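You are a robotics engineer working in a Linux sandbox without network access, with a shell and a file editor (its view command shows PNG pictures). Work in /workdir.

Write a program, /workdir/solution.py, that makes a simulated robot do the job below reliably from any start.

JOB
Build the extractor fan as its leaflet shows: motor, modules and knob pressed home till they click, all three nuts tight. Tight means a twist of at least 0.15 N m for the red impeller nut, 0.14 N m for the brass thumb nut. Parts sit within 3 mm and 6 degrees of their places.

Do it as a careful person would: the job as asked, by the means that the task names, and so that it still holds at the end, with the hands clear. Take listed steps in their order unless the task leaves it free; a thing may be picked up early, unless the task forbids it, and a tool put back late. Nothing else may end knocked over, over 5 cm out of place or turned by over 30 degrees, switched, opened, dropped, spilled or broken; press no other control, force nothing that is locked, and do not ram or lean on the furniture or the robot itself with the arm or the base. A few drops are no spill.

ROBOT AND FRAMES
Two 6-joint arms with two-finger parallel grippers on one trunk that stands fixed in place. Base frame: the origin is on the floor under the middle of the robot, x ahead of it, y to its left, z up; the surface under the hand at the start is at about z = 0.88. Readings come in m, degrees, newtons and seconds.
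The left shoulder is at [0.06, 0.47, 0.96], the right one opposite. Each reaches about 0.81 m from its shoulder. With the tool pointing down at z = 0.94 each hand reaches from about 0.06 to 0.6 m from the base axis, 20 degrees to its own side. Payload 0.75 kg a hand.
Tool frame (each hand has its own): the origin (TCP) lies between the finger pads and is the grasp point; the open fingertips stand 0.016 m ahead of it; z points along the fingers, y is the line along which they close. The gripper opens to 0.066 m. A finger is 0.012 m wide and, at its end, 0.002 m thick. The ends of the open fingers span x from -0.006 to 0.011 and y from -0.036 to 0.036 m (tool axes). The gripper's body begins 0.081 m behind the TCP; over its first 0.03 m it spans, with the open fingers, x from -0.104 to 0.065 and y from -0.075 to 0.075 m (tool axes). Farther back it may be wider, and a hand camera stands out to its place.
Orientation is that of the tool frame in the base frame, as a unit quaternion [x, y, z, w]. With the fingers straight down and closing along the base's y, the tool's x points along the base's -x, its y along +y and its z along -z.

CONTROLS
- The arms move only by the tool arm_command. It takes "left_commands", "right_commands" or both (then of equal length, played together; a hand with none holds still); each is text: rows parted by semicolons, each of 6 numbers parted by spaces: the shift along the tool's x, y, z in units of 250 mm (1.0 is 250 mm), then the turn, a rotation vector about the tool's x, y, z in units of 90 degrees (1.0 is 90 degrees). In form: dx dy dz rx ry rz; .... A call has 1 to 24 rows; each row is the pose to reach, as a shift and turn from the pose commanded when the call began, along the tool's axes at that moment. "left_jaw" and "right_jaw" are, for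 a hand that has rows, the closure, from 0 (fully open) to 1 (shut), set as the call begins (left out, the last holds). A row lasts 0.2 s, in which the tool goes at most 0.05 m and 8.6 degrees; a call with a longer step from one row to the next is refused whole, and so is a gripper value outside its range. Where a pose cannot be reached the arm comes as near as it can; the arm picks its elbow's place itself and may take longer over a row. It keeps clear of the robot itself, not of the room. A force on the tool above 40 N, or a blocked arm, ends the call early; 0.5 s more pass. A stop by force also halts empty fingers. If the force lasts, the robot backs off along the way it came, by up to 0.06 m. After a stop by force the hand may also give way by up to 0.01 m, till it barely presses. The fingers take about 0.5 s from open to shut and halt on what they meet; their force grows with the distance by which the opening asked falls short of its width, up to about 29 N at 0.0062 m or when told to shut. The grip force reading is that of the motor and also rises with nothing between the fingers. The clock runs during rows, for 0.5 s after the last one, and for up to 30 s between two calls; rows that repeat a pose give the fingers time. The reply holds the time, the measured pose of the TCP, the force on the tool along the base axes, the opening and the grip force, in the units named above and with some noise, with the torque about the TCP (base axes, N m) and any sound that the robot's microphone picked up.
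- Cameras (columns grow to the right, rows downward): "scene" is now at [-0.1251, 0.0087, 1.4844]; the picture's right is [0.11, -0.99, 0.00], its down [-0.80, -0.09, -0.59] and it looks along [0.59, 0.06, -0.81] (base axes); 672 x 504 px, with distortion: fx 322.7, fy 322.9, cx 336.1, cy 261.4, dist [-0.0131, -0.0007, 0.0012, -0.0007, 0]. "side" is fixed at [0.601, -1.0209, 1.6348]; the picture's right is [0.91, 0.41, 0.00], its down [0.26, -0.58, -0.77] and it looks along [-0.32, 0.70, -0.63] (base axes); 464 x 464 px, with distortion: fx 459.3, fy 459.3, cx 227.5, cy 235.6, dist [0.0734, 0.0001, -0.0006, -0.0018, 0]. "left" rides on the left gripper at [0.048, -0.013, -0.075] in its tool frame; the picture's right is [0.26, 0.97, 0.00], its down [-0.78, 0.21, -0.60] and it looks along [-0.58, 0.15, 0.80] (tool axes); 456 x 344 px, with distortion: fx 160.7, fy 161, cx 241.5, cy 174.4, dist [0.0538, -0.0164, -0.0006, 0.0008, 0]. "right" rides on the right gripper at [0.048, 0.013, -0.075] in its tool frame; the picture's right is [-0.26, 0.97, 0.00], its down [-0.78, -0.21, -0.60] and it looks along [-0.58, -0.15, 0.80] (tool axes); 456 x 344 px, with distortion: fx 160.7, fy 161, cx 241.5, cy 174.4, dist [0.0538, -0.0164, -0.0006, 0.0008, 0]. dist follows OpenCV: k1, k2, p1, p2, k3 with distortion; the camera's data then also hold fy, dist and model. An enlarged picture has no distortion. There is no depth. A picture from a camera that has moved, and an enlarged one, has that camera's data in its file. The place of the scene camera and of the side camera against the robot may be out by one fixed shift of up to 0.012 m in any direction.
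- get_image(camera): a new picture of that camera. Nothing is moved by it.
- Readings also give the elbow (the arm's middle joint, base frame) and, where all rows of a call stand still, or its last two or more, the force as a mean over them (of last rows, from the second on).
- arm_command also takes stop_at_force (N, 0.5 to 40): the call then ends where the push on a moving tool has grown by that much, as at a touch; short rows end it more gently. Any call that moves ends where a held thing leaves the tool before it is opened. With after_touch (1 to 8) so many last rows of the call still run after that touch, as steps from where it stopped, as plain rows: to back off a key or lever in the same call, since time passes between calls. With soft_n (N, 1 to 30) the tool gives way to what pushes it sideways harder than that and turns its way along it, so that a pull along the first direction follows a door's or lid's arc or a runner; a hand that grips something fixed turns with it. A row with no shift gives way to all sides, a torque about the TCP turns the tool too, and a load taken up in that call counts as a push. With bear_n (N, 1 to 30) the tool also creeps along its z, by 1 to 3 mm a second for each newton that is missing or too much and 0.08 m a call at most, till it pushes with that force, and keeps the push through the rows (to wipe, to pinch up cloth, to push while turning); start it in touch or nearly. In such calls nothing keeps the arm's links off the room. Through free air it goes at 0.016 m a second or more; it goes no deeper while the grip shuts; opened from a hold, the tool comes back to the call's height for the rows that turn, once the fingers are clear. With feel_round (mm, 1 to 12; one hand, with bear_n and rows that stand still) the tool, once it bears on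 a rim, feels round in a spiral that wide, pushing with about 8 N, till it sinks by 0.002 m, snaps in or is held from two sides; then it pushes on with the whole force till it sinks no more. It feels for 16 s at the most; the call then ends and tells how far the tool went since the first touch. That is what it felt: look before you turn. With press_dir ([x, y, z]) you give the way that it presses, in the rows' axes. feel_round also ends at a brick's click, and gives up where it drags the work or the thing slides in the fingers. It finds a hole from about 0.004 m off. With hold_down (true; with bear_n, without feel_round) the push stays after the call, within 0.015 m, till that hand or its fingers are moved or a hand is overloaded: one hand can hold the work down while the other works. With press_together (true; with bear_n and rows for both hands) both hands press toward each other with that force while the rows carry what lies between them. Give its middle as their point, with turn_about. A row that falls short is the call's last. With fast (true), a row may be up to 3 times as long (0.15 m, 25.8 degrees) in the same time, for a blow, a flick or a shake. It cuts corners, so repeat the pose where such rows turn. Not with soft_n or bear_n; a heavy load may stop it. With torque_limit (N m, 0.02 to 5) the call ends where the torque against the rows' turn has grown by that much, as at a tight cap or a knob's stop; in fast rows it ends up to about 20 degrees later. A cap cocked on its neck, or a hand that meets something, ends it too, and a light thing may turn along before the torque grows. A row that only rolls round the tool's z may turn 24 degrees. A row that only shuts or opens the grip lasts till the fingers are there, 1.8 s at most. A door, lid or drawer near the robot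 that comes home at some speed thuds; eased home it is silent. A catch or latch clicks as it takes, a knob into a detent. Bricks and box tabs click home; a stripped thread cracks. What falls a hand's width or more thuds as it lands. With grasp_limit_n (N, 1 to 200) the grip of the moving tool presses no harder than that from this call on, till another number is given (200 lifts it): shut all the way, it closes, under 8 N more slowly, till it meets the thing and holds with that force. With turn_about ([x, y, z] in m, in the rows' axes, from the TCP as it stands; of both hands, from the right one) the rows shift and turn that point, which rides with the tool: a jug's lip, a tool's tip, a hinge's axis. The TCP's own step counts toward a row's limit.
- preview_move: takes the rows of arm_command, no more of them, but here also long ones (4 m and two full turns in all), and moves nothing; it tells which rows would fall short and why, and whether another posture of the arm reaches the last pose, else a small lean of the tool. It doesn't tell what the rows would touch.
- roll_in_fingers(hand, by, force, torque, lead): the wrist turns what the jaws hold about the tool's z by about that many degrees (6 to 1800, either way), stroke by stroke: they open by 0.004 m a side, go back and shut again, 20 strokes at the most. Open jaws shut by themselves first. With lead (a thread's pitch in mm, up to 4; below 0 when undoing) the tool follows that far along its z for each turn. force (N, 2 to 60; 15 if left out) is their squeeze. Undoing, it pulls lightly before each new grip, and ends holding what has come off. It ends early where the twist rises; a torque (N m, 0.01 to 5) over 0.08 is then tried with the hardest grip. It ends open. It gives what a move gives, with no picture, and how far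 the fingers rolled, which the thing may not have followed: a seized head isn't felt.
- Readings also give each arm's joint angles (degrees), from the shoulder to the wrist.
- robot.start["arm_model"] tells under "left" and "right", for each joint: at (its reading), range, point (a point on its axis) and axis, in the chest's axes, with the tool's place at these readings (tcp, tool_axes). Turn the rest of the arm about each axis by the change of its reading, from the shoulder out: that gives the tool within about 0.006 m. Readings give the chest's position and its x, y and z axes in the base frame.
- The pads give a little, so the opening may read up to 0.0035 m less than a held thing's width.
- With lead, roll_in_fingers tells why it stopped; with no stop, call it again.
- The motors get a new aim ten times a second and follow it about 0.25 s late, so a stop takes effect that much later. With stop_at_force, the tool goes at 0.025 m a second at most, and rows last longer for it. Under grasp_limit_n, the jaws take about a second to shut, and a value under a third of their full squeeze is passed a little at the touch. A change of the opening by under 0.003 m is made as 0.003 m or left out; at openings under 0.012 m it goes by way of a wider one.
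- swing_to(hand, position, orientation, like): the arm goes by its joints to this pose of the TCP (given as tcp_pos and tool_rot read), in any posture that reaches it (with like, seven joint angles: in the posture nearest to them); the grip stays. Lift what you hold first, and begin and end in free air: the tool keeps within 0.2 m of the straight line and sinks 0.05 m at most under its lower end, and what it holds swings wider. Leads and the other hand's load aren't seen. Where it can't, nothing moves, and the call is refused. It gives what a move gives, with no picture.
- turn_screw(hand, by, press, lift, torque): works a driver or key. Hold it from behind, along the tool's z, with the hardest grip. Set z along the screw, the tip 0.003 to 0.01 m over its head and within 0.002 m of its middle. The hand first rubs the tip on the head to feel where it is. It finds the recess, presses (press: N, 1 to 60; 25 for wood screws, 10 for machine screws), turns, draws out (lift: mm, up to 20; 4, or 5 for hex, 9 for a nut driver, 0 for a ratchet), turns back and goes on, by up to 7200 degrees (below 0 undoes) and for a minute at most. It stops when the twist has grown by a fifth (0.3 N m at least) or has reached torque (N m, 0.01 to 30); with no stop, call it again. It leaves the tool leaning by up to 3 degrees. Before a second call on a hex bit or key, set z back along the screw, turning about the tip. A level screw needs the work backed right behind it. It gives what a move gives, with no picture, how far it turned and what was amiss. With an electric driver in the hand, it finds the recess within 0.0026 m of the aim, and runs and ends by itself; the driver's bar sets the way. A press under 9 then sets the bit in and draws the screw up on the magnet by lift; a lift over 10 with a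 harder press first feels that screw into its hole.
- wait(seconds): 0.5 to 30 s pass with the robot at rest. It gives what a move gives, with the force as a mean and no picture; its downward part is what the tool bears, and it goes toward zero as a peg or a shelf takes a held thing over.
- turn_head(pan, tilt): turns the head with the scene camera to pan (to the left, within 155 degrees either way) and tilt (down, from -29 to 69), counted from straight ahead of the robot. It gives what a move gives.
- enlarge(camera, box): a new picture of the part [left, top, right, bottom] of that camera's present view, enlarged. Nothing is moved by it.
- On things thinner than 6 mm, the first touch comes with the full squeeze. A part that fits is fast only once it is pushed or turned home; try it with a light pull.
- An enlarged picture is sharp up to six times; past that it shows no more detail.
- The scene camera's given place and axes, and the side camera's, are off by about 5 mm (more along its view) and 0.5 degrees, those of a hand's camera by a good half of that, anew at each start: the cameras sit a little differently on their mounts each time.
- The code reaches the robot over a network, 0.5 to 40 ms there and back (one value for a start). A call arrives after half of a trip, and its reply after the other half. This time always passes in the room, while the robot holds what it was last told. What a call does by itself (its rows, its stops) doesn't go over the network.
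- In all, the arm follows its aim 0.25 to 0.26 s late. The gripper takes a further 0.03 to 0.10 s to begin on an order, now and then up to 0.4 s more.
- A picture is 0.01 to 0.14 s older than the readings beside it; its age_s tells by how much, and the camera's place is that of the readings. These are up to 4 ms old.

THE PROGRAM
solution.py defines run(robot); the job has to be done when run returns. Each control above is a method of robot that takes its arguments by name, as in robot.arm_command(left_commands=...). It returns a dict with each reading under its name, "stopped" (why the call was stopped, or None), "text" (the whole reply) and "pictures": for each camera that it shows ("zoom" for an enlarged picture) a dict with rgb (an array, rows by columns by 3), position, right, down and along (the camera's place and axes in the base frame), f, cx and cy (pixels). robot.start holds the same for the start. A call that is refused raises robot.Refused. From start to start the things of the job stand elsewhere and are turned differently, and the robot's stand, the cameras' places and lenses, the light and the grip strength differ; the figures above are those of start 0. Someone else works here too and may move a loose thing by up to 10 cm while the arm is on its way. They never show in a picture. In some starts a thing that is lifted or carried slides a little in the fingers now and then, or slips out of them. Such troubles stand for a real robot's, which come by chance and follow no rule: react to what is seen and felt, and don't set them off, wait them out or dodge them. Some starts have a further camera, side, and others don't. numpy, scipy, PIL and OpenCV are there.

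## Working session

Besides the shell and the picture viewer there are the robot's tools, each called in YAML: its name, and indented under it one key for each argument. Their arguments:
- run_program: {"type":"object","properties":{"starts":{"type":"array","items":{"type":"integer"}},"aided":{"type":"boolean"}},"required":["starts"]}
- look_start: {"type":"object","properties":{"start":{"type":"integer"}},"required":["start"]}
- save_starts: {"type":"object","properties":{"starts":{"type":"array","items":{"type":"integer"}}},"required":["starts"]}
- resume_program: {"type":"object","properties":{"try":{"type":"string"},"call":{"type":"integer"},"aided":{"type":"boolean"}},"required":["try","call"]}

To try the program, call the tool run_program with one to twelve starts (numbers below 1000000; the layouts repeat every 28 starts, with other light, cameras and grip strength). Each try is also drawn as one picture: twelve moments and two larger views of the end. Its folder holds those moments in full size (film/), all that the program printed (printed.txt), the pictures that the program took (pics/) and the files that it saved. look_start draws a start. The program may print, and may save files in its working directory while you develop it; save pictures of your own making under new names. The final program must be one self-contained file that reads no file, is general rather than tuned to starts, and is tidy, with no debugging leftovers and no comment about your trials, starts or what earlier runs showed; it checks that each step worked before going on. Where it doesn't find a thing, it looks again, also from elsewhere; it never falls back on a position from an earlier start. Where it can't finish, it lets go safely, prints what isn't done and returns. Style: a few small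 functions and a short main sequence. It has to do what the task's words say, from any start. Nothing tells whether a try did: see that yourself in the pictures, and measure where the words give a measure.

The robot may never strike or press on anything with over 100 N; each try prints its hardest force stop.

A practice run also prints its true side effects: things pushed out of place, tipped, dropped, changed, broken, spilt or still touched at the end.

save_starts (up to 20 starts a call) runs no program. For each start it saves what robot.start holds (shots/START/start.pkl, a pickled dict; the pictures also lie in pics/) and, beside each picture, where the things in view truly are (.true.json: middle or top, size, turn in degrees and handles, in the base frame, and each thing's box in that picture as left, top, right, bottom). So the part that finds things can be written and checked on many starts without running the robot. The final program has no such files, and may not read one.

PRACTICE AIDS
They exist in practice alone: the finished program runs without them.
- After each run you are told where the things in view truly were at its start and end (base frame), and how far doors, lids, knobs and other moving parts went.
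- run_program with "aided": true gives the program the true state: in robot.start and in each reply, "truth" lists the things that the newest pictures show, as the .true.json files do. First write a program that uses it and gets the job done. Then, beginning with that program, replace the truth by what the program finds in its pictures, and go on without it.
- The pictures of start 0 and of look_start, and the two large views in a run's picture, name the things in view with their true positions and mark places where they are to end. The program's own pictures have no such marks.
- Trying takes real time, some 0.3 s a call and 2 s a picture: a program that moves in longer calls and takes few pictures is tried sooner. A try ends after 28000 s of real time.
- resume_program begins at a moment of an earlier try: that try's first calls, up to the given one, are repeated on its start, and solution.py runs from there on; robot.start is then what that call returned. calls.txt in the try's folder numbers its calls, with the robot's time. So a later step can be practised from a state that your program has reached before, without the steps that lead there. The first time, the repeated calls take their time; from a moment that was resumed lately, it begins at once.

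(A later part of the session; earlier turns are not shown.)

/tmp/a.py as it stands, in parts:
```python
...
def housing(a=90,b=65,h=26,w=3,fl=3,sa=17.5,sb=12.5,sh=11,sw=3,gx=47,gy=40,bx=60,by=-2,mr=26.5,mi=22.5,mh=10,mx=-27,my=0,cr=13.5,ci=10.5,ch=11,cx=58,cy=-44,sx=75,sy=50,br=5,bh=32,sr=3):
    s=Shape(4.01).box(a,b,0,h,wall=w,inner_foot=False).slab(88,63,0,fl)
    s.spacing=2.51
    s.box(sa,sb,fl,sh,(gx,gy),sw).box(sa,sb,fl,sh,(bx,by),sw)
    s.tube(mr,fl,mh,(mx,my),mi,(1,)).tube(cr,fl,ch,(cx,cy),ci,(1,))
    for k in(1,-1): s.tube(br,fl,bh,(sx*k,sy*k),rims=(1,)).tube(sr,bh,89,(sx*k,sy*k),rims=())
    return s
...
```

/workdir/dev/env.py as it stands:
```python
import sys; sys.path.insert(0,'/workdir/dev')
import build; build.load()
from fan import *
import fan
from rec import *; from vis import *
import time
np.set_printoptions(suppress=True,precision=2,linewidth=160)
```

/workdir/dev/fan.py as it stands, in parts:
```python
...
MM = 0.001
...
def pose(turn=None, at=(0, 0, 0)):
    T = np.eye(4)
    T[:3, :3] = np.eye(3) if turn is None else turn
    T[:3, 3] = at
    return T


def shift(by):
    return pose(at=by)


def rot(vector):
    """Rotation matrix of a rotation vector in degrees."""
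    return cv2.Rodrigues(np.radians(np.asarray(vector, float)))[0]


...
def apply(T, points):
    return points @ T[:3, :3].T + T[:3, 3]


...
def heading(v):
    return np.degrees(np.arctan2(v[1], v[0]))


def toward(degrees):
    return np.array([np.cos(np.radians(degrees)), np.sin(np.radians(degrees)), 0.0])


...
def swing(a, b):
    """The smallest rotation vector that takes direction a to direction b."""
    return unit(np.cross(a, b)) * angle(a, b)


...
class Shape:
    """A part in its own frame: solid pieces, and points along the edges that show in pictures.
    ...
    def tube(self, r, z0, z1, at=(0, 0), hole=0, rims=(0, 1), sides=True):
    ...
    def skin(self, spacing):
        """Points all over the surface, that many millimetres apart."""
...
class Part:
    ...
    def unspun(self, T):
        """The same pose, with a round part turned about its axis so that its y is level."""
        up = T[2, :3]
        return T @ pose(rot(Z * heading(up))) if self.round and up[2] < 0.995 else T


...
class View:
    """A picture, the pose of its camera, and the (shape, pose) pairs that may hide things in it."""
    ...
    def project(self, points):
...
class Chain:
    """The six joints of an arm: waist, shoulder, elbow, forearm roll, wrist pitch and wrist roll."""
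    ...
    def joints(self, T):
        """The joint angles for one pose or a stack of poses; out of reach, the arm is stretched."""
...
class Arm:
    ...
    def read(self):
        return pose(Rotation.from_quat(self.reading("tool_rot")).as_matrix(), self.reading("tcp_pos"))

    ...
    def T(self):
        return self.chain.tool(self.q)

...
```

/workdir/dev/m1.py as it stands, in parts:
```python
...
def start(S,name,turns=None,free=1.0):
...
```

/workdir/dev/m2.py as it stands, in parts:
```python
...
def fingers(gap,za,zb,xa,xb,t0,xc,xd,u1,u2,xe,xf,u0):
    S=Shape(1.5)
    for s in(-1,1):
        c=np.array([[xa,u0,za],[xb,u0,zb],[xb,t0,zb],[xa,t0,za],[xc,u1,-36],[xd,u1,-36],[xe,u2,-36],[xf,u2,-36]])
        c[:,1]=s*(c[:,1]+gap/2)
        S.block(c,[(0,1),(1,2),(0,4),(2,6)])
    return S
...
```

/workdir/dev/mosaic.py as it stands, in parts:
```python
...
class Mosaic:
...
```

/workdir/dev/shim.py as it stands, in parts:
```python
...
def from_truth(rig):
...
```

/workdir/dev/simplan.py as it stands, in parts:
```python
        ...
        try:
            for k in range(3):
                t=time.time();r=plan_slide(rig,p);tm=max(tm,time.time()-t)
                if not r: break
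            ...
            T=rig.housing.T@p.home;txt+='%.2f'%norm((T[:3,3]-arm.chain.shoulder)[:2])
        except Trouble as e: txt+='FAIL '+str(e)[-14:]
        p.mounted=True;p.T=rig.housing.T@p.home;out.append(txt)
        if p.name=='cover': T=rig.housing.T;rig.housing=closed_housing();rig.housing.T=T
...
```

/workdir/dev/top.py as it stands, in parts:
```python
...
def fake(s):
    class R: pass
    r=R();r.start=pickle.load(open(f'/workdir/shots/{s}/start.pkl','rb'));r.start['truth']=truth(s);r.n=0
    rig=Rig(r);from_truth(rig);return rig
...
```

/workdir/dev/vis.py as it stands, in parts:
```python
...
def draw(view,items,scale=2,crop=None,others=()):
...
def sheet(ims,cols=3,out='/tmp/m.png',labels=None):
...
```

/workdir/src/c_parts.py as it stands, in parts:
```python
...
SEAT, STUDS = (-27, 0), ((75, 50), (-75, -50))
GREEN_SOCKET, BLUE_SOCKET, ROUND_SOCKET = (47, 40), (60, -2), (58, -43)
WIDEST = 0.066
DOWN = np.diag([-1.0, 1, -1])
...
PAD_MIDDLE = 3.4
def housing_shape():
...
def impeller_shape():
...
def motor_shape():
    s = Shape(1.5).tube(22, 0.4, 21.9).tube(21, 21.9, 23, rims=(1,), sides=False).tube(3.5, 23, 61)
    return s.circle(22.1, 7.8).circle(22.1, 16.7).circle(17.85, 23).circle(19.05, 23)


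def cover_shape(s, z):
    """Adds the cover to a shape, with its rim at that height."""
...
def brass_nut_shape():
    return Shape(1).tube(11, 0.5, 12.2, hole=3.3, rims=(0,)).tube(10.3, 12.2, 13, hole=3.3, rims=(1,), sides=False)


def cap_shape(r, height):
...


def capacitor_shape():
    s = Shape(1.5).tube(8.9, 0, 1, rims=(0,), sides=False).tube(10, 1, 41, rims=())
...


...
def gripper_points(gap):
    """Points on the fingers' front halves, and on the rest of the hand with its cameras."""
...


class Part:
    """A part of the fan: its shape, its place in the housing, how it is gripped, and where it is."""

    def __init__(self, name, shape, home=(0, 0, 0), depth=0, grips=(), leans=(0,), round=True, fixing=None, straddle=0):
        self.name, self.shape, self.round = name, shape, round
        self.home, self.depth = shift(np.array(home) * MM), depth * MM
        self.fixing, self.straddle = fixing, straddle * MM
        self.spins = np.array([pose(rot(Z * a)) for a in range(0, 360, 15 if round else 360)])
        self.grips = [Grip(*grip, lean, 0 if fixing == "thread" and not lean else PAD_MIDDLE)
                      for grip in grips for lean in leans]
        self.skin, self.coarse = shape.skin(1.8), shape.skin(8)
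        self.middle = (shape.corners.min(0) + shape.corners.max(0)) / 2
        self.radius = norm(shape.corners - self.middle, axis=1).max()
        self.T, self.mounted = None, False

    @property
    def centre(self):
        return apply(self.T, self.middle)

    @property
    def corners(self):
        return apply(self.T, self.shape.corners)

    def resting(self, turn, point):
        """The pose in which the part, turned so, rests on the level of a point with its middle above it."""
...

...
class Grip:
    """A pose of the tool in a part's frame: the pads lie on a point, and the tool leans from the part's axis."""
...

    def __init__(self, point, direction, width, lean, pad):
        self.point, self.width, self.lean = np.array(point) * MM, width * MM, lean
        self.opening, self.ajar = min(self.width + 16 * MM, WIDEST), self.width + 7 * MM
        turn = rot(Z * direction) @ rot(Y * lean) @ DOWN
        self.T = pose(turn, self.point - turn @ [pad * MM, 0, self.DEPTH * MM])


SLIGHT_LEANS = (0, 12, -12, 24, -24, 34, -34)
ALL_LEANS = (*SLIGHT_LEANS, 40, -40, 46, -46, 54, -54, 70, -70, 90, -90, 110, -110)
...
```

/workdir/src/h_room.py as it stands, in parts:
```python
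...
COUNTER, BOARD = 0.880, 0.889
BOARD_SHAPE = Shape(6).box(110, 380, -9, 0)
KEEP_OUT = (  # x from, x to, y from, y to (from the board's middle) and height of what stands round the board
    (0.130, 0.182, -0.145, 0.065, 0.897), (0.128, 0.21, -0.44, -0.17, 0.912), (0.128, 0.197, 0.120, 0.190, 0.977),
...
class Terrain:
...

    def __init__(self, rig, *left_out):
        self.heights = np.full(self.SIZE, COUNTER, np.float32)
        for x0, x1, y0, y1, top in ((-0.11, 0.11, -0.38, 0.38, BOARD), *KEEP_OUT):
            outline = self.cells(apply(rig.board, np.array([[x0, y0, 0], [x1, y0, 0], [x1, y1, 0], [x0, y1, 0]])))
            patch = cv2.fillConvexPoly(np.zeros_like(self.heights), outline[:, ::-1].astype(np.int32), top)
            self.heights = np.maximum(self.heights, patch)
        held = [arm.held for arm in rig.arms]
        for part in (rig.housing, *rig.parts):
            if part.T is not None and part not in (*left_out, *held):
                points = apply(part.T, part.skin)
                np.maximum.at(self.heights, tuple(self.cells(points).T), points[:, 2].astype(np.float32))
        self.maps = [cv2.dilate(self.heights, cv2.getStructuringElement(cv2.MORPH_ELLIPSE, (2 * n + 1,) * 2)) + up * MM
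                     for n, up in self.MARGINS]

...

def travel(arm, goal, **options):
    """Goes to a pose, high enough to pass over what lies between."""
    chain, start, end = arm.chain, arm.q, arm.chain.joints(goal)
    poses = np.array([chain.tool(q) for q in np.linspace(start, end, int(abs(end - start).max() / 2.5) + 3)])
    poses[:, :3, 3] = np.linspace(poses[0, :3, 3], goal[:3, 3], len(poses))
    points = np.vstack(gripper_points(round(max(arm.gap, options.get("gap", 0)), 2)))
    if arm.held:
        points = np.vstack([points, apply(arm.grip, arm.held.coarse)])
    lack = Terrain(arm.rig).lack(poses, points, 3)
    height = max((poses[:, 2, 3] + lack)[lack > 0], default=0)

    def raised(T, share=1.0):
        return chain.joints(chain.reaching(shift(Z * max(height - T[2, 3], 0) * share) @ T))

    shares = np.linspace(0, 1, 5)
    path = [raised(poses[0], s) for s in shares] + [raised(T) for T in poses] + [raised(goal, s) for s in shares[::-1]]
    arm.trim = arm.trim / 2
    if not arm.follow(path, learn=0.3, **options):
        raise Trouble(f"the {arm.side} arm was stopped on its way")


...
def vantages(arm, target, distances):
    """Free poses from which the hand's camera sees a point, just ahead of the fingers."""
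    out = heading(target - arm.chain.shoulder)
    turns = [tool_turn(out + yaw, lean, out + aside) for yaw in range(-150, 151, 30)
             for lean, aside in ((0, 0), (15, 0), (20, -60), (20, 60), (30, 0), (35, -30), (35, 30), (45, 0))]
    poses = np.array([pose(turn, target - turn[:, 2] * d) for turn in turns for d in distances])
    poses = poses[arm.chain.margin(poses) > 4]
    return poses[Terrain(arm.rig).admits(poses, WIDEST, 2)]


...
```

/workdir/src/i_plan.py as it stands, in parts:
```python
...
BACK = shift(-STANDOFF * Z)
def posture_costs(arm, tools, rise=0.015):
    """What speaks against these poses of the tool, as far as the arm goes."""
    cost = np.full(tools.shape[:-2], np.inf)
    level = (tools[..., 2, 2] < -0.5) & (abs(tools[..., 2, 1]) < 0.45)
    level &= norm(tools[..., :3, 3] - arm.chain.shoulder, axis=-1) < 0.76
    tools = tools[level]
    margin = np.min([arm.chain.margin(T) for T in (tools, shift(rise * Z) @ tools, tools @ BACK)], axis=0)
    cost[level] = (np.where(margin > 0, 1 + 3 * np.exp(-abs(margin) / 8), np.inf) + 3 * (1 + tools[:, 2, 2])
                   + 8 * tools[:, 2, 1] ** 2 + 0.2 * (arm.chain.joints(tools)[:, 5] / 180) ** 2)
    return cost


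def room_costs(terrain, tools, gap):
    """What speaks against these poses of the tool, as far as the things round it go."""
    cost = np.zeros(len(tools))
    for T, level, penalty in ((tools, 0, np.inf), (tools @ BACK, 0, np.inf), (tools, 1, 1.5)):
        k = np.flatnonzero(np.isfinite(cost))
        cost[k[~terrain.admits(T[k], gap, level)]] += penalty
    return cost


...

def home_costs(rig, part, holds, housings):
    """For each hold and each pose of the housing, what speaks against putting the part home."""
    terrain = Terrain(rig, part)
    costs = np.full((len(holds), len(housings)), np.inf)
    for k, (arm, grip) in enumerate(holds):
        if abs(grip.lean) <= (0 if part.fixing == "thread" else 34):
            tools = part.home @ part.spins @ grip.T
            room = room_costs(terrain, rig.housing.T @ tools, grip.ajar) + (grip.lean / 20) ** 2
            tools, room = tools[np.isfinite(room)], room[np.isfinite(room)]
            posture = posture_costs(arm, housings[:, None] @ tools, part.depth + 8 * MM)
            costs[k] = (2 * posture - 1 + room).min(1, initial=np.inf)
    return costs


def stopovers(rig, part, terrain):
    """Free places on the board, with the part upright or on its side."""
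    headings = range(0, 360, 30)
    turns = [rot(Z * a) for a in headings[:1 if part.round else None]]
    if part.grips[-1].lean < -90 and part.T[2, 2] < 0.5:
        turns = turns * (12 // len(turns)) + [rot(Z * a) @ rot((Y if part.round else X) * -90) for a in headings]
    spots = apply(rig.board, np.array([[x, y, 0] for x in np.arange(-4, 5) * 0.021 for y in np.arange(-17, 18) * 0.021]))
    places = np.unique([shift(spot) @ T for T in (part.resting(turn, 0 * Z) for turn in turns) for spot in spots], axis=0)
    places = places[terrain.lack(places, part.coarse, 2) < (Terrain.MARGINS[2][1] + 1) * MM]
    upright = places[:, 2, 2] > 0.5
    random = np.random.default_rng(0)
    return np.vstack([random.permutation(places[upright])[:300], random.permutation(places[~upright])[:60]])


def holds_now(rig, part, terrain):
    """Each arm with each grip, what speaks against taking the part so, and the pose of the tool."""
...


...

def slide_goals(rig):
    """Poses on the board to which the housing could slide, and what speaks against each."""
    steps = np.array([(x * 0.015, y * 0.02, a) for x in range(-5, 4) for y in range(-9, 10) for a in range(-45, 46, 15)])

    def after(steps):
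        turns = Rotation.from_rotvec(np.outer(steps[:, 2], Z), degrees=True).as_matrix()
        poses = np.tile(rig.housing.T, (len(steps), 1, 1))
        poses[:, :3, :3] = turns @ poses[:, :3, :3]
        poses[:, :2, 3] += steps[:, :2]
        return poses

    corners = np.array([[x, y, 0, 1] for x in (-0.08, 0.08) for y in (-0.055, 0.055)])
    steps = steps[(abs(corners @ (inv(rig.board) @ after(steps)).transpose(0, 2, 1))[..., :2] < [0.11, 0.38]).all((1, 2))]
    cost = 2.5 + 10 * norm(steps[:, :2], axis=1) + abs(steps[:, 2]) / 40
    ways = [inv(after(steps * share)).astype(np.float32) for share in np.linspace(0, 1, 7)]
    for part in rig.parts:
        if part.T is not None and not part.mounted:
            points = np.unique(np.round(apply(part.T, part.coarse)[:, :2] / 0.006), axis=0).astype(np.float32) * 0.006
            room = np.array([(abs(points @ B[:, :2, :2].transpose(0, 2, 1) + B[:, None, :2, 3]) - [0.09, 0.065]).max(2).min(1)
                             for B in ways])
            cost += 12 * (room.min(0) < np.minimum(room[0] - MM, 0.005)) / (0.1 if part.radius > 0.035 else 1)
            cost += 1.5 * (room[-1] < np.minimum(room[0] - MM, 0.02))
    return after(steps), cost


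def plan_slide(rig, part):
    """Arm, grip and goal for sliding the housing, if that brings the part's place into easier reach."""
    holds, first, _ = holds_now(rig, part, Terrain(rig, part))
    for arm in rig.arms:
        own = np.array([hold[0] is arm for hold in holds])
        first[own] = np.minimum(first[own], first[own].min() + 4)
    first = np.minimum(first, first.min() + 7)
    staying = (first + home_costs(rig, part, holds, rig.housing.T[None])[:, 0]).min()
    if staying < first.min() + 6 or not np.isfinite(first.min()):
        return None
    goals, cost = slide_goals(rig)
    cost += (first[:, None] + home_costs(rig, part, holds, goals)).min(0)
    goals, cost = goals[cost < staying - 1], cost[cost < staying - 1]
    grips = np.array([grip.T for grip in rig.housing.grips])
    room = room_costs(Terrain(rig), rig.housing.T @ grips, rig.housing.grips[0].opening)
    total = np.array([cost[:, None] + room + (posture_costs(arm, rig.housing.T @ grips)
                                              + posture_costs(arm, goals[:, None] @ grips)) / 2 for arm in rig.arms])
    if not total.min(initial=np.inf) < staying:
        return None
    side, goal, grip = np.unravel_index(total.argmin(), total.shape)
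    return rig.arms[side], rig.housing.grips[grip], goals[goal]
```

View /tmp/m.png

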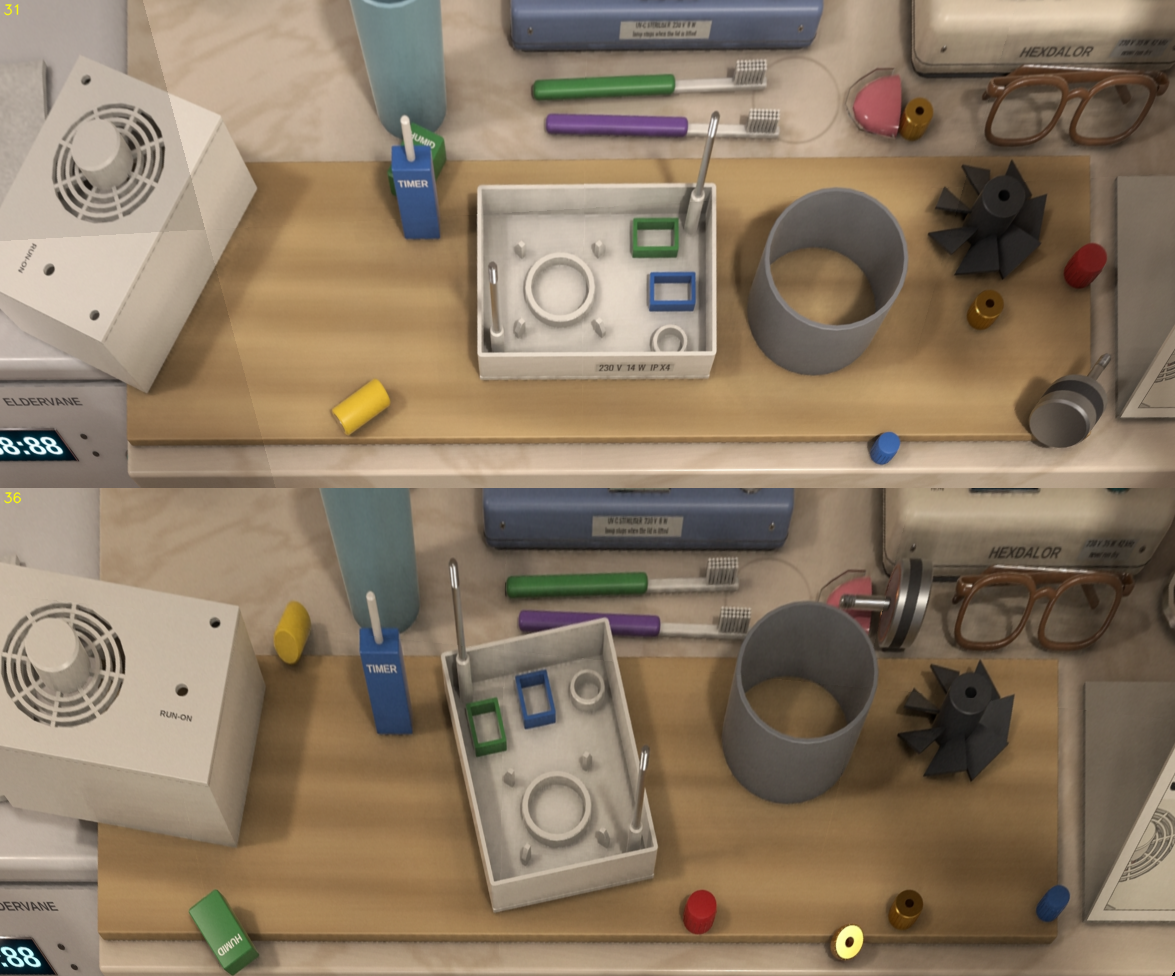

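```bash
cd /workdir; python - <<'EOF'
def sub(path,a,b):
    s=open(path).read();assert a in s,(path,a);open(path,'w').write(s.replace(a,b,1))
p='src/h_room.py'
s=open(p).read()
a=s.index('KEEP_OUT = (');b=s.index('def travel(')
s=s[:a]+'''# What stands round the board: x from, x to, y from, y to (from the board's middle) and height.
FLAT_CLUTTER = ((0.130, 0.182, -0.140, 0.060, 0.897), (0.130, 0.188, -0.234, -0.186, 0.892),
                (0.122, 0.175, -0.425, -0.286, 0.922))
TALL_CLUTTER = ((0.129, 0.195, 0.123, 0.187, 0.977), (0.190, 0.6, -0.44, 0.11, 0.96), (0.21, 0.6, -0.44, -0.13, 1.02),
                (0.225, 0.6, 0.11, 0.40, 1.11), (0.34, 0.6, -0.9, 0.9, 1.40), (-0.1, 0.12, -0.9, -0.405, 0.89),
                (-0.1, 0.12, -0.9, -0.42, 1.15), (0.12, 0.6, -0.9, -0.42, 0.96), (0.22, 0.6, -0.9, -0.42, 1.15))
TIGHT, CLOSE, ROOMY, WIDE, HIGH = range(5)


class Terrain:
    """The height of everything on the counter but for one part, with several margins."""

    CELL = 2 * MM
    CORNER, SIZE = np.array([-0.1, -0.9]), np.array([500, 900])
    MARGINS = ((-1, 0), (1, 1), (3, 2.5), (6, 10), (10, 22))  # cells sideways, millimetres upward

    def __init__(self, rig, left_out=None):
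        heights = self.with_boxes(np.full(self.SIZE, COUNTER, np.float32), rig, (-0.11, 0.11, -0.38, 0.38, BOARD), *TALL_CLUTTER)
        for part in (rig.housing, *rig.parts):
            if part.T is not None and part not in (left_out, *(arm.held for arm in rig.arms)):
                points = apply(part.T, part.skin)
                np.maximum.at(heights, tuple(self.cells(points).T), points[:, 2].astype(np.float32))
        self.maps = [np.maximum(cv2.erode(heights, np.ones((3, 3))), heights - 6 * MM)]
        heights = self.with_boxes(heights, rig, *FLAT_CLUTTER)
        for n, up in self.MARGINS[1:]:
            self.maps.append(cv2.dilate(heights, cv2.getStructuringElement(cv2.MORPH_ELLIPSE, (2 * n + 1,) * 2)) + up * MM)

    def with_boxes(self, heights, rig, *boxes):
        for x0, x1, y0, y1, top in boxes:
            outline = self.cells(apply(rig.board, np.array([[x0, y0, 0], [x1, y0, 0], [x1, y1, 0], [x0, y1, 0]])))
            heights = np.maximum(heights, cv2.fillConvexPoly(np.zeros_like(heights), outline[:, ::-1].copy(), top))
        return heights

    def cells(self, points):
        return np.clip(np.rint((points[..., :2] - self.CORNER) / self.CELL), 0, self.SIZE - 1).astype(np.int32)

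    def lack(self, poses, points, margin):
        """For each pose, how much higher it would have to be to keep the points clear."""
        lacks = []
        for chunk in np.array_split(poses.astype(np.float32), len(poses) // 500 + 1):
            placed = points.astype(np.float32) @ chunk[:, :3, :3].transpose(0, 2, 1) + chunk[:, None, :3, 3]
            cells = self.cells(placed)
            lacks.append((self.maps[margin][cells[..., 0], cells[..., 1]] - placed[..., 2]).max(1, initial=-1))
        return np.concatenate(lacks)

    def admits(self, poses, gap, margin):
        """Which poses of the tool are free; the hand's body gets a wider margin than the fingers."""
        tips, body = gripper_points(round(gap, 3))
        free = np.ones(len(poses), bool)
        for points, level in ((body[::23], margin + 1), (tips[::11], margin), (body, margin + 1), (tips, margin)):
            if free.any():
                free[free] = self.lack(poses[free], points, level) < 0
        return free


'''+s[b:]
s=s.replace('.lack(poses, points, 3)','.lack(poses, points, HIGH)').replace('admits(poses, WIDEST, 2)','admits(poses, WIDEST, WIDE)')
open(p,'w').write(s)
p='src/i_plan.py'
s=open(p).read()
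a=s.index('def room_costs');b=s.index('def home_costs')
s=s[:a]+'''def room_costs(terrain, tools, grip):
    """What speaks against these poses of the tool, as far as the things round it go."""
    cost = np.full(len(tools), np.inf)
    k = np.flatnonzero(terrain.admits(tools, grip.ajar, TIGHT))
    k = k[terrain.admits(tools[k] @ BACK, grip.ajar, TIGHT)]
    cost[k] = 5
    for gap, margin, price in ((grip.ajar, CLOSE, 1.7), (grip.opening, CLOSE, 1), (grip.opening, ROOMY, 0)):
        k = k[terrain.admits(tools[k], gap, margin)]
        cost[k] = price
    return cost


def grip_costs(arm, part, grip, placements, terrain, rise=0.015):
    """For each placement of the part, what speaks against the best pose of the tool with this grip, and that pose."""
    tools = placements[:, None] @ part.spins @ grip.T
    cost = posture_costs(arm, tools, rise) + (grip.lean / 90) ** 2
    reached = np.isfinite(cost)
    cost[reached] += room_costs(terrain, tools[reached], grip)
    best = cost.argmin(1)
    return cost[range(len(best)), best], tools[range(len(best)), best]


'''+s[b:]
s=s.replace('rig.housing.T @ tools, grip.ajar)','rig.housing.T @ tools, grip)').replace('rig.housing.grips[0].opening)','rig.housing.grips[0])')
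s=s.replace('terrain.lack(places, part.coarse, 2) < (Terrain.MARGINS[2][1] + 1) * MM','terrain.lack(places, part.coarse, WIDE) < (Terrain.MARGINS[WIDE][1] + 1) * MM')
s=s.replace('if part.grips[-1].lean < -90 and part.T[2, 2] < 0.5:','if part.T[2, 2] < 0.5:')
s=s.replace('        turns = turns * (12 // len(turns)) + [','        turns += [').replace('np.unique([shift(spot) @ T for T in (part.resting(turn, 0 * Z) for turn in turns) for spot in spots], axis=0)','np.array([shift(spot) @ T for T in (part.resting(turn, 0 * Z) for turn in turns) for spot in spots])')
open(p,'w').write(s)
p='src/c_parts.py'
sub(p,'''    def __init__(self, point, direction, width, lean, pad):
        self.point, self.width, self.lean = np.array(point) * MM, width * MM, lean
        self.opening, self.ajar = min(self.width + 16 * MM, WIDEST), self.width + 7 * MM
        turn = rot(Z * direction) @ rot(Y * lean) @ DOWN
''','''    def __init__(self, point, direction, width, lean, pad=PAD_MIDDLE, roll=0):
        self.point, self.width, self.lean = np.array(point) * MM, width * MM, abs(roll) or lean
        self.opening, self.ajar = self.width + 16 * MM, self.width + 7 * MM
        turn = rot(Z * direction) @ rot(X * roll) @ rot(Y * lean) @ DOWN
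''')
sub(p,'''        self.T, self.mounted = None, False
''','''        self.T, self.mounted = None, False
        if self.radius < 0.03:
            ways = [(0, 0)] if round else [(a, lean) for a in (0, 90, 180, 270) for lean in (0, 20, -20, 40, -40)]
            self.grips += [Grip(self.middle / MM, a, 2 * self.middle[2] / MM, lean, roll=roll)
                           for a, lean in ways for roll in (90, -90)]
''')
EOF
cat > /tmp/d.py <<'EOF'
import sys;exec(open('/workdir/dev/top.py').read().split("if __name__")[0])
rig=fake(0);p=rig.parts[4]
for q in rig.parts[:4]: q.mounted=True;q.T=rig.housing.T@q.home
t=Terrain(rig,p);pl=stopovers(rig,p,t);up=pl[:,2,2]>.5;a=rig.arms[0]
for g in p.grips:
    if g.lean in(34,40,46,54,-40,-46,-54) and abs(g.T[1,1])<.5 and g.T[0,1]>0:
        c=grip_costs(a,p,g,pl,t)[0];print(g.lean,g.point[2],np.isfinite(c[up]).sum(),c[up].min().round(1),np.isfinite(c[~up]).sum(),c[~up].min().round(1))
EOF
python /tmp/d.py
cat > dev/sp.sh <<'EOF'
cd /workdir; python -c "exec(open('/workdir/dev/env.py').read())"; (OMP_NUM_THREADS=1 python dev/simplan.py $1 > /tmp/a.txt 2>&1 &  OMP_NUM_THREADS=1 python dev/simplan.py $2 > /tmp/b.txt 2>&1; wait); cat /tmp/a.txt /tmp/b.txt
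EOF
bash dev/sp.sh "0 1 2 3 4" "6 7 8 9 11"
```

```text
34 0.033 47 1.7 5 3.7
40 0.033 37 1.9 5 3.4
-40 0.033 65 2.0 0 inf
46 0.033 27 2.2 6 3.3
-46 0.033 42 2.3 0 inf
54 0.033 12 3.6 8 3.0
-54 0.033 39 2.7 0 inf
34 0.023 37 1.7 5 3.7
40 0.023 30 2.0 5 3.4
-40 0.023 40 2.0 0 inf
46 0.023 25 2.2 5 3.3
-46 0.023 36 2.3 0 inf
54 0.023 0 inf 9 3.0
-54 0.023 31 2.7 0 inf
0 41s max 20 duct:r-12 0.58 | moto:r-12 0.58 | impe:r-24 0.58 | red :[r0 [  0 -80] 0]r0 0.51 | humi_:FAIL ty module home | capa_:r-54 r0 0.42 | time:l-34 0.65 | cove:l-24 0.60 | bras:r0 0.46 | bras:l0 0.51 | knob:r0 0.44
1 78s max 23 duct:r0 0.42 | moto_:r-54 r0 0.42 | impe:r0 0.42 | red :r0 0.42 | humi_:FAIL ty module home | capa_:r90 r40 r0 0.33 | time:r-12 0.35 | cove:l-12 r0 0.40 | bras:r0 0.39 | bras:r24 r0 0.43 | knob:r0 0.35
2 81s max 21 duct:r12 0.62 | moto_:r-54 l0 0.54 | impe:r-24 0.62 | red :r-40 l0 0.54 | humi_:r-54 l12 0.57 | capa_:l-90 l34 0.63 | time:l-24 0.61 | cove:l-12 0.56 | bras:[l-12 [-15 100] 15]r-12 l0 0.50 | bras? | knob:r0 l-12 0.52
3 52s max 23 duct:r0 0.57 | moto_:r90 r40 r-12 0.57 | impe:r-12 0.57 | red :[r0 [-30 -60] 0]r24 r0 0.50 | humi_:FAIL s out of reach | capa_:r40 r0 0.41 | time:l-12 r12 0.43 | cove:l-24 0.63 | bras:r0 0.46 | bras:r12 r0 0.52 | knob:r0 0.43
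4 47s max 15 duct:r0 0.55 | moto:r0 0.55 | impe:r-12 0.55 | red :[r-12 [ 30 -80] 0]r12 r0 0.52 | humi_:FAIL s out of reach | capa_:l70 l46 r-12 0.58 | time:l-40 r-24 0.59 | cove:l-12 r-12 0.54 | bras:[r-12 [ -15 -180] -45]r0 0.52 | bras:r0 0.35 | knob:FAIL s out of reach
6 29s max 11 duct:r-12 0.60 | moto_:r-54 r-12 0.60 | impe:r-24 0.60 | red :[r0 [   0 -100] 0]r0 0.52 | humi_:FAIL ty module home | capa_:FAIL s out of reach | time:l-12 r0 0.46 | cove:l0 r12 0.50 | bras:r0 0.50 | bras:r0 0.53 | knob:r0 0.46
7 25s max 7 duct:r0 0.56 | moto_:l-54 l0 0.52 | impe:r-12 0.56 | red :r-24 l0 0.52 | humi_:FAIL ty module home | capa_:FAIL s out of reach | time:l-24 0.58 | cove:l-12 0.54 | bras:[r-12 [ -30 -160] 0]r0 0.50 | bras:r0 0.34 | knob:r0 0.44
8 34s max 7 duct:r-12 0.60 | moto_:r-110 r40 r12 0.60 | impe:r-24 0.60 | red :[r-24 [  15 -160] -15]r0 0.51 | humi_:l54 r12 0.59 | capa_:FAIL s out of reach | time:l-24 r24 0.58 | cove:l-12 r-12 0.53 | bras:[r-12 [ -15 -140] 45]r24 r0 0.51 | bras:FAIL s out of reach | knob:r-24 0.51
9 58s max 16 duct:r0 0.56 | moto_:r40 r0 0.56 | impe:r-12 0.56 | red :[r0 [-15 -60] 0]r0 0.50 | humi_:FAIL ty module home | capa_:r90 r46 r0 0.42 | time:l-24 r0 0.45 | cove:l0 r-12 0.49 | bras:r0 0.48 | bras:r0 0.51 | knob:r0 0.45
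11 85s max 17 duct:r-24 0.63 | moto_:[r-12 [ -15 -120] -15]r40 r0 0.54 | impe:r-12 0.54 | red ? | humi_:l-54 r-12 0.51 | capa_:l-90 r34 0.45 | time:l-24 r-12 0.47 | cove:l12 r24 0.52 | bras:r0 0.50 | bras:[r-12 [-15 -80] 0]r0 0.49 | knob_:r-110 l90 r34 0.42
```

```bash
cd /workdir; python - <<'EOF'
def sub(path,a,b):
    s=open(path).read();assert a in s,(path,a);open(path,'w').write(s.replace(a,b,1))
p='src/i_plan.py'
sub(p,'''        turns += [rot(Z * a) @ rot((Y if part.round else X) * -90) for a in headings]
''','''        side = toward(90 * round(heading(part.unspun(part.T)[2]) / 90))
        turns += [rot(Z * a) @ rot(swing(side, Z)) for a in headings]
''')
sub(p,'''    reached = np.isfinite(cost)
''','''    if len(placements) > 1:
        cost[cost.argsort(1).argsort(1) >= 3] = np.inf
    reached = np.isfinite(cost)
''')
sub(p,'''    margin = np.min([arm.chain.margin(T) for T in (tools, shift(rise * Z) @ tools, tools @ BACK)], axis=0)
    cost[level] = (np.where(margin > 0, 1 + 3 * np.exp(-abs(margin) / 8), np.inf) + 3 * (1 + tools[:, 2, 2])
                   + 8 * tools[:, 2, 1] ** 2 + 0.2 * (arm.chain.joints(tools)[:, 5] / 180) ** 2)
''','''    q = arm.chain.joints(tools)
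    margin = np.minimum(q - Chain.LOW, Chain.HIGH - q).min(1)
    for T in (shift(rise * Z) @ tools, tools @ BACK):
        margin[margin > 0] = np.minimum(margin[margin > 0], arm.chain.margin(T[margin > 0]))
    cost[level] = (np.where(margin > 0, 1 + 3 * np.exp(-abs(margin) / 8), np.inf) + 3 * (1 + tools[:, 2, 2])
                   + 8 * tools[:, 2, 1] ** 2 + 0.2 * (q[:, 5] / 180) ** 2)
''')
sub('dev/simplan.py',"except Trouble as e: txt+='FAIL '+str(e)[-14:]","""except Trouble as e:
            holds,first,_=holds_now(rig,p,Terrain(rig,p));txt+='FAIL %s first %.1f kin %d d %s'%(str(e)[-5:],first.min(),sum(np.isfinite(posture_costs(a,p.unspun(p.T)@p.spins@g.T)).sum() for a,g in holds),[round(float(norm((p.centre-a.chain.shoulder)[:2])),2) for a in rig.arms])""")
EOF
bash dev/sp.sh "0 1 3 4" "6 7 8 9" | cut -c1-330
```

```text
0 28s max 6 duct:r-12 0.58 | moto:r-12 0.58 | impe:r-24 0.58 | red :[r0 [  0 -80] 0]r0 0.51 | humi_:l90 l34 r-12 0.48 | capa_:r-54 r0 0.42 | time:l-34 0.65 | cove:l-24 0.60 | bras:r0 0.46 | bras:l0 0.51 | knob:r0 0.44
1 42s max 10 duct:r0 0.42 | moto_:r-54 r0 0.42 | impe:r0 0.42 | red :r0 0.42 | humi_:r110 r40 r0 0.40 | capa_:r90 r40 r0 0.33 | time:r-12 0.35 | cove:l-12 r0 0.40 | bras:r0 0.39 | bras:r24 r0 0.43 | knob:r0 0.35
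3 17s max 5 duct:r0 0.57 | moto_:r90 r40 r-12 0.57 | impe:r-12 0.57 | red :[r0 [-30 -60] 0]r24 r0 0.50 | humi_:FAIL reach first inf kin 19 d [0.55, 0.71] | capa_:r40 r0 0.41 | time:l-12 r12 0.43 | cove:l-24 0.63 | bras:r0 0.46 | bras:r12 r0 0.52 | knob:r0 0.43
4 20s max 6 duct:r0 0.55 | moto:r0 0.55 | impe:r-12 0.55 | red :[r-12 [ 30 -80] 0]r12 r0 0.52 | humi_:FAIL reach first inf kin 2 d [0.63, 0.78] | capa_:l70 l46 r-12 0.58 | time:l-40 r-24 0.59 | cove:l-12 r-12 0.54 | bras:[r-12 [ -15 -180] -45]r0 0.52 | bras:r0 0.35 | knob:FAIL reach first inf kin 252 d [1.02, 0.44]
6 30s max 10 duct:r-12 0.60 | moto_:r-54 r-12 0.60 | impe:r-24 0.60 | red :[r0 [   0 -100] 0]r0 0.52 | humi_:l-90 r34 r0 0.51 | capa_:FAIL reach first inf kin 13 d [0.62, 0.72] | time:l-12 r0 0.46 | cove:l0 r12 0.50 | bras:r0 0.50 | bras:r0 0.53 | knob:r0 0.46
7 21s max 7 duct:r0 0.56 | moto_:l-54 l0 0.52 | impe:r-12 0.56 | red :r-24 l0 0.52 | humi_:l90 l34 l-12 0.54 | capa_:FAIL reach first inf kin 78 d [0.57, 0.71] | time:l-24 0.58 | cove:l-12 0.54 | bras:[r-12 [ -30 -160] 0]r0 0.50 | bras:r0 0.34 | knob:r0 0.44
8 21s max 7 duct:r-12 0.60 | moto_:r-110 r40 r12 0.60 | impe:r-24 0.60 | red :[r-24 [  15 -160] -15]r0 0.51 | humi_:l54 r12 0.59 | capa_:FAIL reach first inf kin 0 d [0.61, 0.85] | time:l-24 r24 0.58 | cove:l-12 r-12 0.53 | bras:[r-12 [ -15 -140] 45]r24 r0 0.51 | bras:FAIL reach first 2.0 kin 273 d [0.78, 0.37] | knob:r-24 0.51
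9 34s max 9 duct:r0 0.56 | moto_:r40 r0 0.56 | impe:r-12 0.56 | red :[r0 [-15 -60] 0]r0 0.50 | humi_:r90 r34 r-12 0.49 | capa_:r90 r46 r0 0.42 | time:l-24 r0 0.45 | cove:l0 r-12 0.49 | bras:r0 0.48 | bras:r0 0.51 | knob:r0 0.45
```

```bash
cd /workdir; cat > /tmp/d.py <<'EOF'
import sys;exec(open('/workdir/dev/top.py').read().split("if __name__")[0])
rig=fake(8);p=rig.parts[5];a=rig.arms[0]
print([t for t in rig.robot.start['truth'] if 'capac' in t['name']],p.T[:3,2])
for g in p.grips:
    if g.point[2]>.03 and abs(g.lean)>=54:
        T=p.unspun(p.T)@p.spins@g.T;k=T[:,2,2].argmin();print(g.lean,T[k,:3,2].round(2),a.chain.joints(T[k]).round())
H=rig.housing.T;print(H[:3,3],heading(H[:3,0]))
EOF
python /tmp/d.py
```

```text
[{'name': 'yellow capacitor', 'centre': [0.6, 0.184, 0.896], 'size': [0.02, 0.02, 0.042], 'yaw': 35.0, 'tilt': 111, 'foot_top_z': [0.877, 0.915], 'box': [223, 220, 234, 230]}] [ 0.54 -0.76 -0.36]
54 [-0.48  0.69 -0.54] [ -34.   75.   11.   31.  145. -142.]
-54 [-0.48  0.69 -0.54] [-34.  76.  11.  31. 144.  37.]
70 [-0.38  0.54 -0.75] [ -33.   72.   11.   20.  134. -149.]
-70 [-0.38  0.54 -0.75] [-33.  72.  11.  20. 134.  31.]
90 [-0.21  0.29 -0.93] [ -31.   68.   11.   10.  120. -153.]
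-90 [-0.21  0.29 -0.93] [-31.  68.  11.  10. 119.  27.]
110 [-0.01  0.01 -1.  ] [ -28.   66.   11.    0.  104. -153.]
-110 [-0.01  0.01 -1.  ] [-29.  66.  11.   0. 104.  26.]
[ 0.49 -0.02  0.89] 13.0
```

```bash
cd /workdir; cat > /tmp/d.py <<'EOF'
exec(open('/workdir/dev/mosaic.py').read())
ims=[]
B=[(0.129,0.195,0.123,0.187,0.977),(0.197,0.33,-0.19,0.066,0.945),(0.18,0.33,-0.46,-0.255,1.0),(0.225,0.3,0.11,0.40,1.11),(-0.1,0.1,-0.825,-0.405,0.885),(0.02,0.1,-0.825,-0.405,1.147)]
for s,cam in((28,'scene'),(28,'side')):
    r=Mosaic(s);rig=Rig(r);from_truth(rig);v=View(r.start['pictures'][cam])
    it=[(Shape(3).box((x1-x0)*500,(y1-y0)*500,-9,(t-.889)*1000,((x0+x1)*500,(y0+y1)*500)),rig.board) for x0,x1,y0,y1,t in B]
    uv=v.project(np.vstack([apply(T,sh.corners) for sh,T in it]));lo=uv.min(0)-15;hi=uv.max(0)+15
    ims.append(draw(v,it,1.6 if cam=='scene' else 1.2,(*lo,*hi)))
sheet(ims,2)
EOF
python /tmp/d.py
```

```text
(no output)
```

View /tmp/m.png

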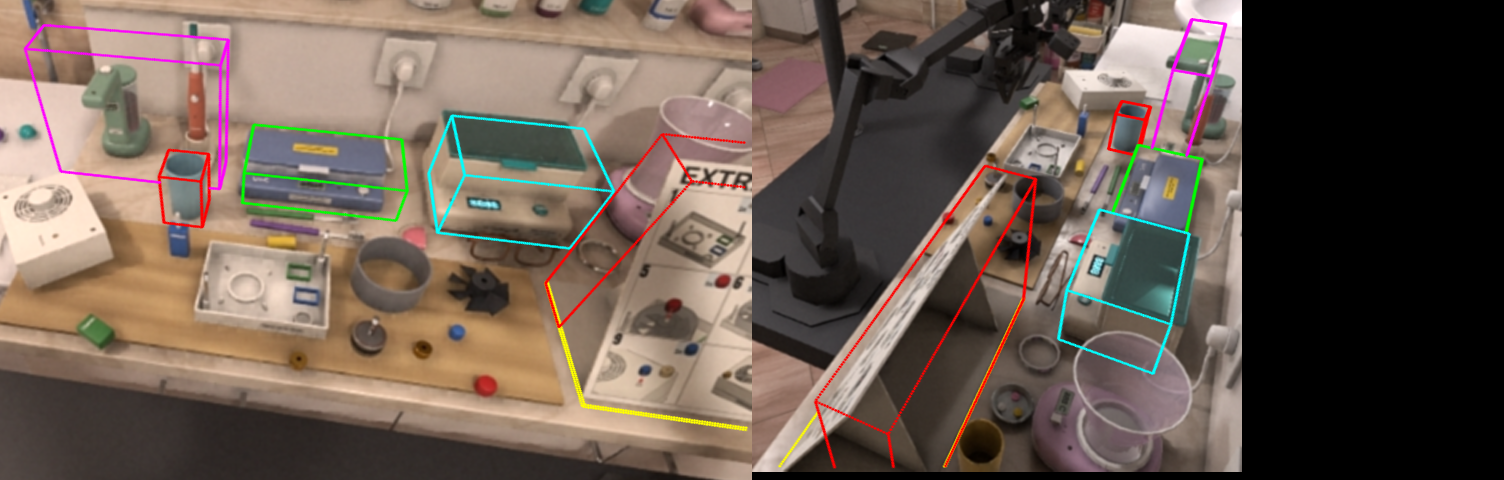

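```bash
cd /workdir; python - <<'EOF'
def sub(path,a,b):
    s=open(path).read();assert a in s,(path,a);open(path,'w').write(s.replace(a,b,1))
p='src/h_room.py'
s=open(p).read()
a=s.index('TALL_CLUTTER = (');b=s.index('TIGHT, CLOSE')
s=s[:a]+'''TALL_CLUTTER = ((0.129, 0.195, 0.123, 0.187, 0.977), (0.197, 0.6, -0.19, 0.066, 0.95), (0.18, 0.6, -0.46, -0.255, 0.95),
                (0.215, 0.6, -0.46, -0.255, 1.01), (0.235, 0.6, 0.13, 0.40, 1.11), (0.34, 0.6, -0.9, 0.9, 1.40),
                (-0.1, 0.2, -0.9, -0.405, 0.90), (-0.1, -0.05, -0.9, -0.405, 1.0), (-0.05, 0.06, -0.9, -0.405, 1.15),
                (0.06, 0.6, -0.9, -0.48, 1.15))
'''+s[b:]
s=s.replace('but for one part, with','but for some parts, with').replace('def __init__(self, rig, left_out=None):','def __init__(self, rig, *left_out):').replace('part not in (left_out, *','part not in (*left_out, *')
open(p,'w').write(s)

p='src/c_parts.py'
s=open(p).read()
a=s.index('class Part:');b=s.index('    @property\n    def centre')
s=s[:a]+'''class Part:
    """A part of the fan: its shape, its place in the housing, how it is gripped, and where it is."""

    def __init__(self, name, shape, grips, home=(0, 0, 0), depth=0, fixing=None, round=True, straddle=0):
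        self.name, self.shape, self.grips, self.round = name, shape, grips, round
        self.home, self.depth = shift(np.array(home) * MM), depth * MM
        self.fixing, self.straddle = fixing, straddle * MM
        self.spins = np.array([pose(rot(Z * a)) for a in range(0, 360, 15 if round else 360)])
        self.skin, self.coarse = shape.skin(1.8), shape.skin(8)
        self.middle = (shape.corners.min(0) + shape.corners.max(0)) / 2
        self.radius = norm(shape.corners - self.middle, axis=1).max()
        self.T, self.mounted = None, False

'''+s[b:s.index('SLIGHT_LEANS = ')]+'''SLIGHT, STEEP, FROM_BEHIND = (0, 12, 24, 34), (40, 46, 54), (70, 90, 110, 128)


def leaning(point, direction, width, leans=SLIGHT):
    return [Grip(point, direction, width, lean) for lean in sorted({*leans, *(-lean for lean in leans)})]


def side_grips(widths, high, middle, low, length=None):
    """Grips for a part that may stand, lie or be upside down; widths go round it in quarter turns."""
    grips = []
    for k, width in enumerate(widths):
        grips += leaning((0, 0, high), 90 * k, width, SLIGHT + STEEP)
        grips += leaning((0, 0, middle), 90 * k, width, (SLIGHT + STEEP) * (high - middle > 5) + FROM_BEHIND)
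        grips += leaning((0, 0, low), 90 * k, width, (134, 146))
        if length:
            leans = (0, 20, -20, 40, -40) if len(widths) > 1 else (0,)
            grips += [Grip((0, 0, length / 2), 90 * k, length, lean, roll=roll) for lean in leans for roll in (90, -90)]
    return grips


def nut_grips(width, height):
    """The first one has the nut on the tool's axis, for turning it."""
    others = [grip for grip in side_grips([width], 0.63 * height, 0.5 * height, 0.4 * height, height) if grip.lean]
    return [Grip((0, 0, 0.63 * height), 0, width, 0, pad=0), *others]


def hub_grips(z):
    return [grip for direction in range(0, 360, 20) for grip in leaning((*SEAT, z + 60), direction, 34)]


def open_housing():
    walls = [((x, y, 19), 0) for x in (-45, 0, 45) for y in (-63.5, 63.5)]
    walls += [((x, y, 19), 90) for x in (-88.5, 88.5) for y in (-25, 0, 25)]
    grips = [grip for point, a in walls for flip in (0, 180) for grip in leaning(point, a + flip, 3)]
    return Part("housing", housing_shape(), grips, round=False)


def closed_housing():
    return Part("housing", cover_shape(housing_shape(), 25), hub_grips(25), round=False)


def fan_parts():
    """The parts, in the order in which they go on."""
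    ring = Shape(3).tube(52, 0, 47.6, hole=48.7)
    humidity = Shape(1.5).box(13.7, 8.8, 0.2, 42.8)
    timer = Shape(1.5).box(13.7, 8.7, 0.2, 58.2).tube(3, 58.2, 85)
    faces = [18, 28, 18, 28]
    return [
        Part("duct ring", ring, leaning((0, 50.4, 37), 0, 3.3), (*SEAT, 3), 13),
        Part("motor", motor_shape(), side_grips([44], 15, 12, 9), (*SEAT, 3), 7, "click", straddle=22),
        Part("impeller", impeller_shape(), leaning((0, 0, 22), 0, 31.5), (*SEAT, 27), 38),
        Part("red nut", cap_shape(12.05, 14.8), nut_grips(24, 14.8), (*SEAT, 55), 8, "thread"),
        Part("humidity module", humidity, side_grips(faces, 33, 23, 10, 43), (*GREEN_SOCKET, 3), 7, "click", False),
        Part("capacitor", capacitor_shape(), side_grips([20], 33, 23, 10, 42), (*ROUND_SOCKET, 3), 7, "click"),
        Part("timer module", timer, side_grips(faces, 48, 34, 12), (*BLUE_SOCKET, 3), 7, "click", False, 10),
        Part("cover", cover_shape(Shape(3), 0), hub_grips(0), (0, 0, 25), 16, round=False),
        *(Part("brass nut", brass_nut_shape(), nut_grips(22, 13), (*at, 78), 13, "thread") for at in STUDS),
        Part("knob", cap_shape(9.05, 14), side_grips([18], 8.8, 7, 5.5, 14), (*BLUE_SOCKET, 79), 9, "click")]


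'''
open(p,'w').write(s)
p='src/i_plan.py'
sub(p,'''            cost += 1.5 * (room[-1] < np.minimum(room[0] - MM, 0.02))''','''            cost += 60 * np.maximum(np.minimum(room[0], 0.045) - room[-1].clip(min=0), 0)''')
sub(p,'''def slide_goals(rig):''','''def plan_aside(rig, part):
    """A move that takes away the loose neighbour which keeps the fingers from a part, or None."""
    def best_grip(*left_out):
        return holds_now(rig, part, Terrain(rig, part, *left_out))[1].min()

    now = best_grip()
    for other in rig.parts:
        if now < 7 or other is part or other.mounted or other.T is None:
            continue
        if norm(other.centre - part.centre) < other.radius + 0.12 and best_grip(other) < now - 4:
            terrain = Terrain(rig, other)
            holds, first, tools = holds_now(rig, other, terrain)
            places = stopovers(rig, other, terrain)
            apart = norm(places[:, :2, 3] - part.centre[:2], axis=1)
            cheap = np.argsort(first)[:30]
            total = np.array([first[k] + grip_costs(holds[k][0], other, holds[k][1], places, terrain)[0] for k in cheap])
            total += np.where(apart > other.radius + 0.08, 5 * apart, np.inf)
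            if np.isfinite(total.min(initial=np.inf)):
                k, place = np.unravel_index(total.argmin(), total.shape)
                return other, *holds[cheap[k]], tools[cheap[k]], places[place]
    return None


def slide_goals(rig):''')
sub('dev/simplan.py','''            for k in range(3):
''','''            r=plan_aside(rig,p)
            if r: txt+='{%s}'%r[0].name[:5];r[0].T=r[-1]
            for k in range(3):
''')
EOF
bash dev/sp.sh "3 4 5 10" "6 7 8 12 13" | cut -c1-330
```

```text
3 29s max 5 duct:r0 0.57 | moto_:r-90 r40 r-12 0.57 | impe:r-12 0.57 | red :[r0 [-30 -60] 0]r24 r0 0.50 | humi_:{timer}l-110 r46 r-12 0.47 | capa_:r34 0.41 | time:l0 r12 0.43 | cove:l-24 0.63 | bras:r0 0.46 | bras:r0 0.52 | knob:r0 0.43
4 34s max 7 duct:r0 0.55 | moto:r0 0.55 | impe:r-12 0.55 | red :[r-12 [ 30 -80] 0]r24 r0 0.52 | humi_:{cover}l-110 r46 r-24 0.60 | capa_:l90 l34 r-12 0.58 | time:l34 r-24 0.59 | cove:l-12 r-12 0.54 | bras:[r-12 [  15 -180] 45]r0 0.50 | bras:r0 0.45 | knob:FAIL reach first inf kin 252 d [1.02, 0.44]
5 21s max 6 duct:r-12 0.58 | moto_:r-54 l0 0.50 | impe:r-24 0.58 | red :l-24 l0 0.50 | humi_:l54 l-12 0.59 | capa_:r90 r34 0.49 | time:l-12 0.58 | cove:l0 0.53 | bras:r0 0.53 | bras:[l-12 [ -45 -100] 0]r0 0.50 | knob:r12 0.40
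10 18s max 5 duct:r-12 0.58 | moto_:l-46 l0 0.50 | impe:r-24 0.58 | red :[r0 [  0 -60] 0]r0 0.53 | humi_:l54 r-12 0.49 | capa_:l90 r34 0.44 | time:l24 0.63 | cove:l-12 0.58 | bras:r0 0.48 | bras:[r-12 [15  0] 30]r0 0.51 | knob:r0 0.49
6 36s max 9 duct:r-12 0.60 | moto_:r-54 r-12 0.60 | impe:r-24 0.60 | red :[r0 [-15 -80] 0]r0 0.53 | humi_:l-90 l34 r-12 0.51 | capa_:{timer}l90 r46 r0 0.44 | time:l-12 r12 0.47 | cove:l-34 0.68 | bras:r0 0.50 | bras:r-12 r0 0.53 | knob:r0 0.47
7 21s max 7 duct:r0 0.56 | moto_:l-54 l0 0.52 | impe:r-12 0.56 | red :r-24 l0 0.52 | humi_:l90 l34 l-12 0.54 | capa_:FAIL reach first inf kin 71 d [0.57, 0.71] | time:l-24 0.58 | cove:l-12 0.54 | bras:[r-12 [ -30 -140] -15]r0 0.50 | bras:r0 0.37 | knob:r0 0.44
8 34s max 8 duct:r-12 0.60 | moto_:r-110 r40 r12 0.60 | impe:r-24 0.60 | red :[r-24 [  15 -160] -15]r0 0.51 | humi_:l54 r12 0.59 | capa_:{cover}l-134 r54 r-12 0.56 | time:l-24 r-24 0.58 | cove:l12 r-12 0.53 | bras:[r-12 [ -15 -140] 45]r-12 r0 0.51 | bras:FAIL reach first 2.0 kin 274 d [0.78, 0.37] | knob:r-34 0.51
12 14s max 3 duct:r-12 0.58 | moto_:l-54 l0 0.50 | impe:r-24 0.58 | red :[r0 [   0 -100] 0]r0 0.50 | humi_:FAIL reach first inf kin 31 d [0.55, 0.71] | capa_:r34 0.40 | time:l0 r-12 0.43 | cove:l-24 0.61 | bras:r0 0.45 | bras:r0 0.52 | knob:r0 0.43
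13 26s max 5 duct:r-12 0.58 | moto_:r40 r-12 0.58 | impe:r-24 0.58 | red :[r0 [  0 -80] 0]r0 0.51 | humi_:r90 r46 r-12 0.48 | capa_:l-54 r-12 0.42 | time:l-34 0.65 | cove:l-24 0.60 | bras:r0 0.46 | bras:r0 0.53 | knob:r0 0.44
```

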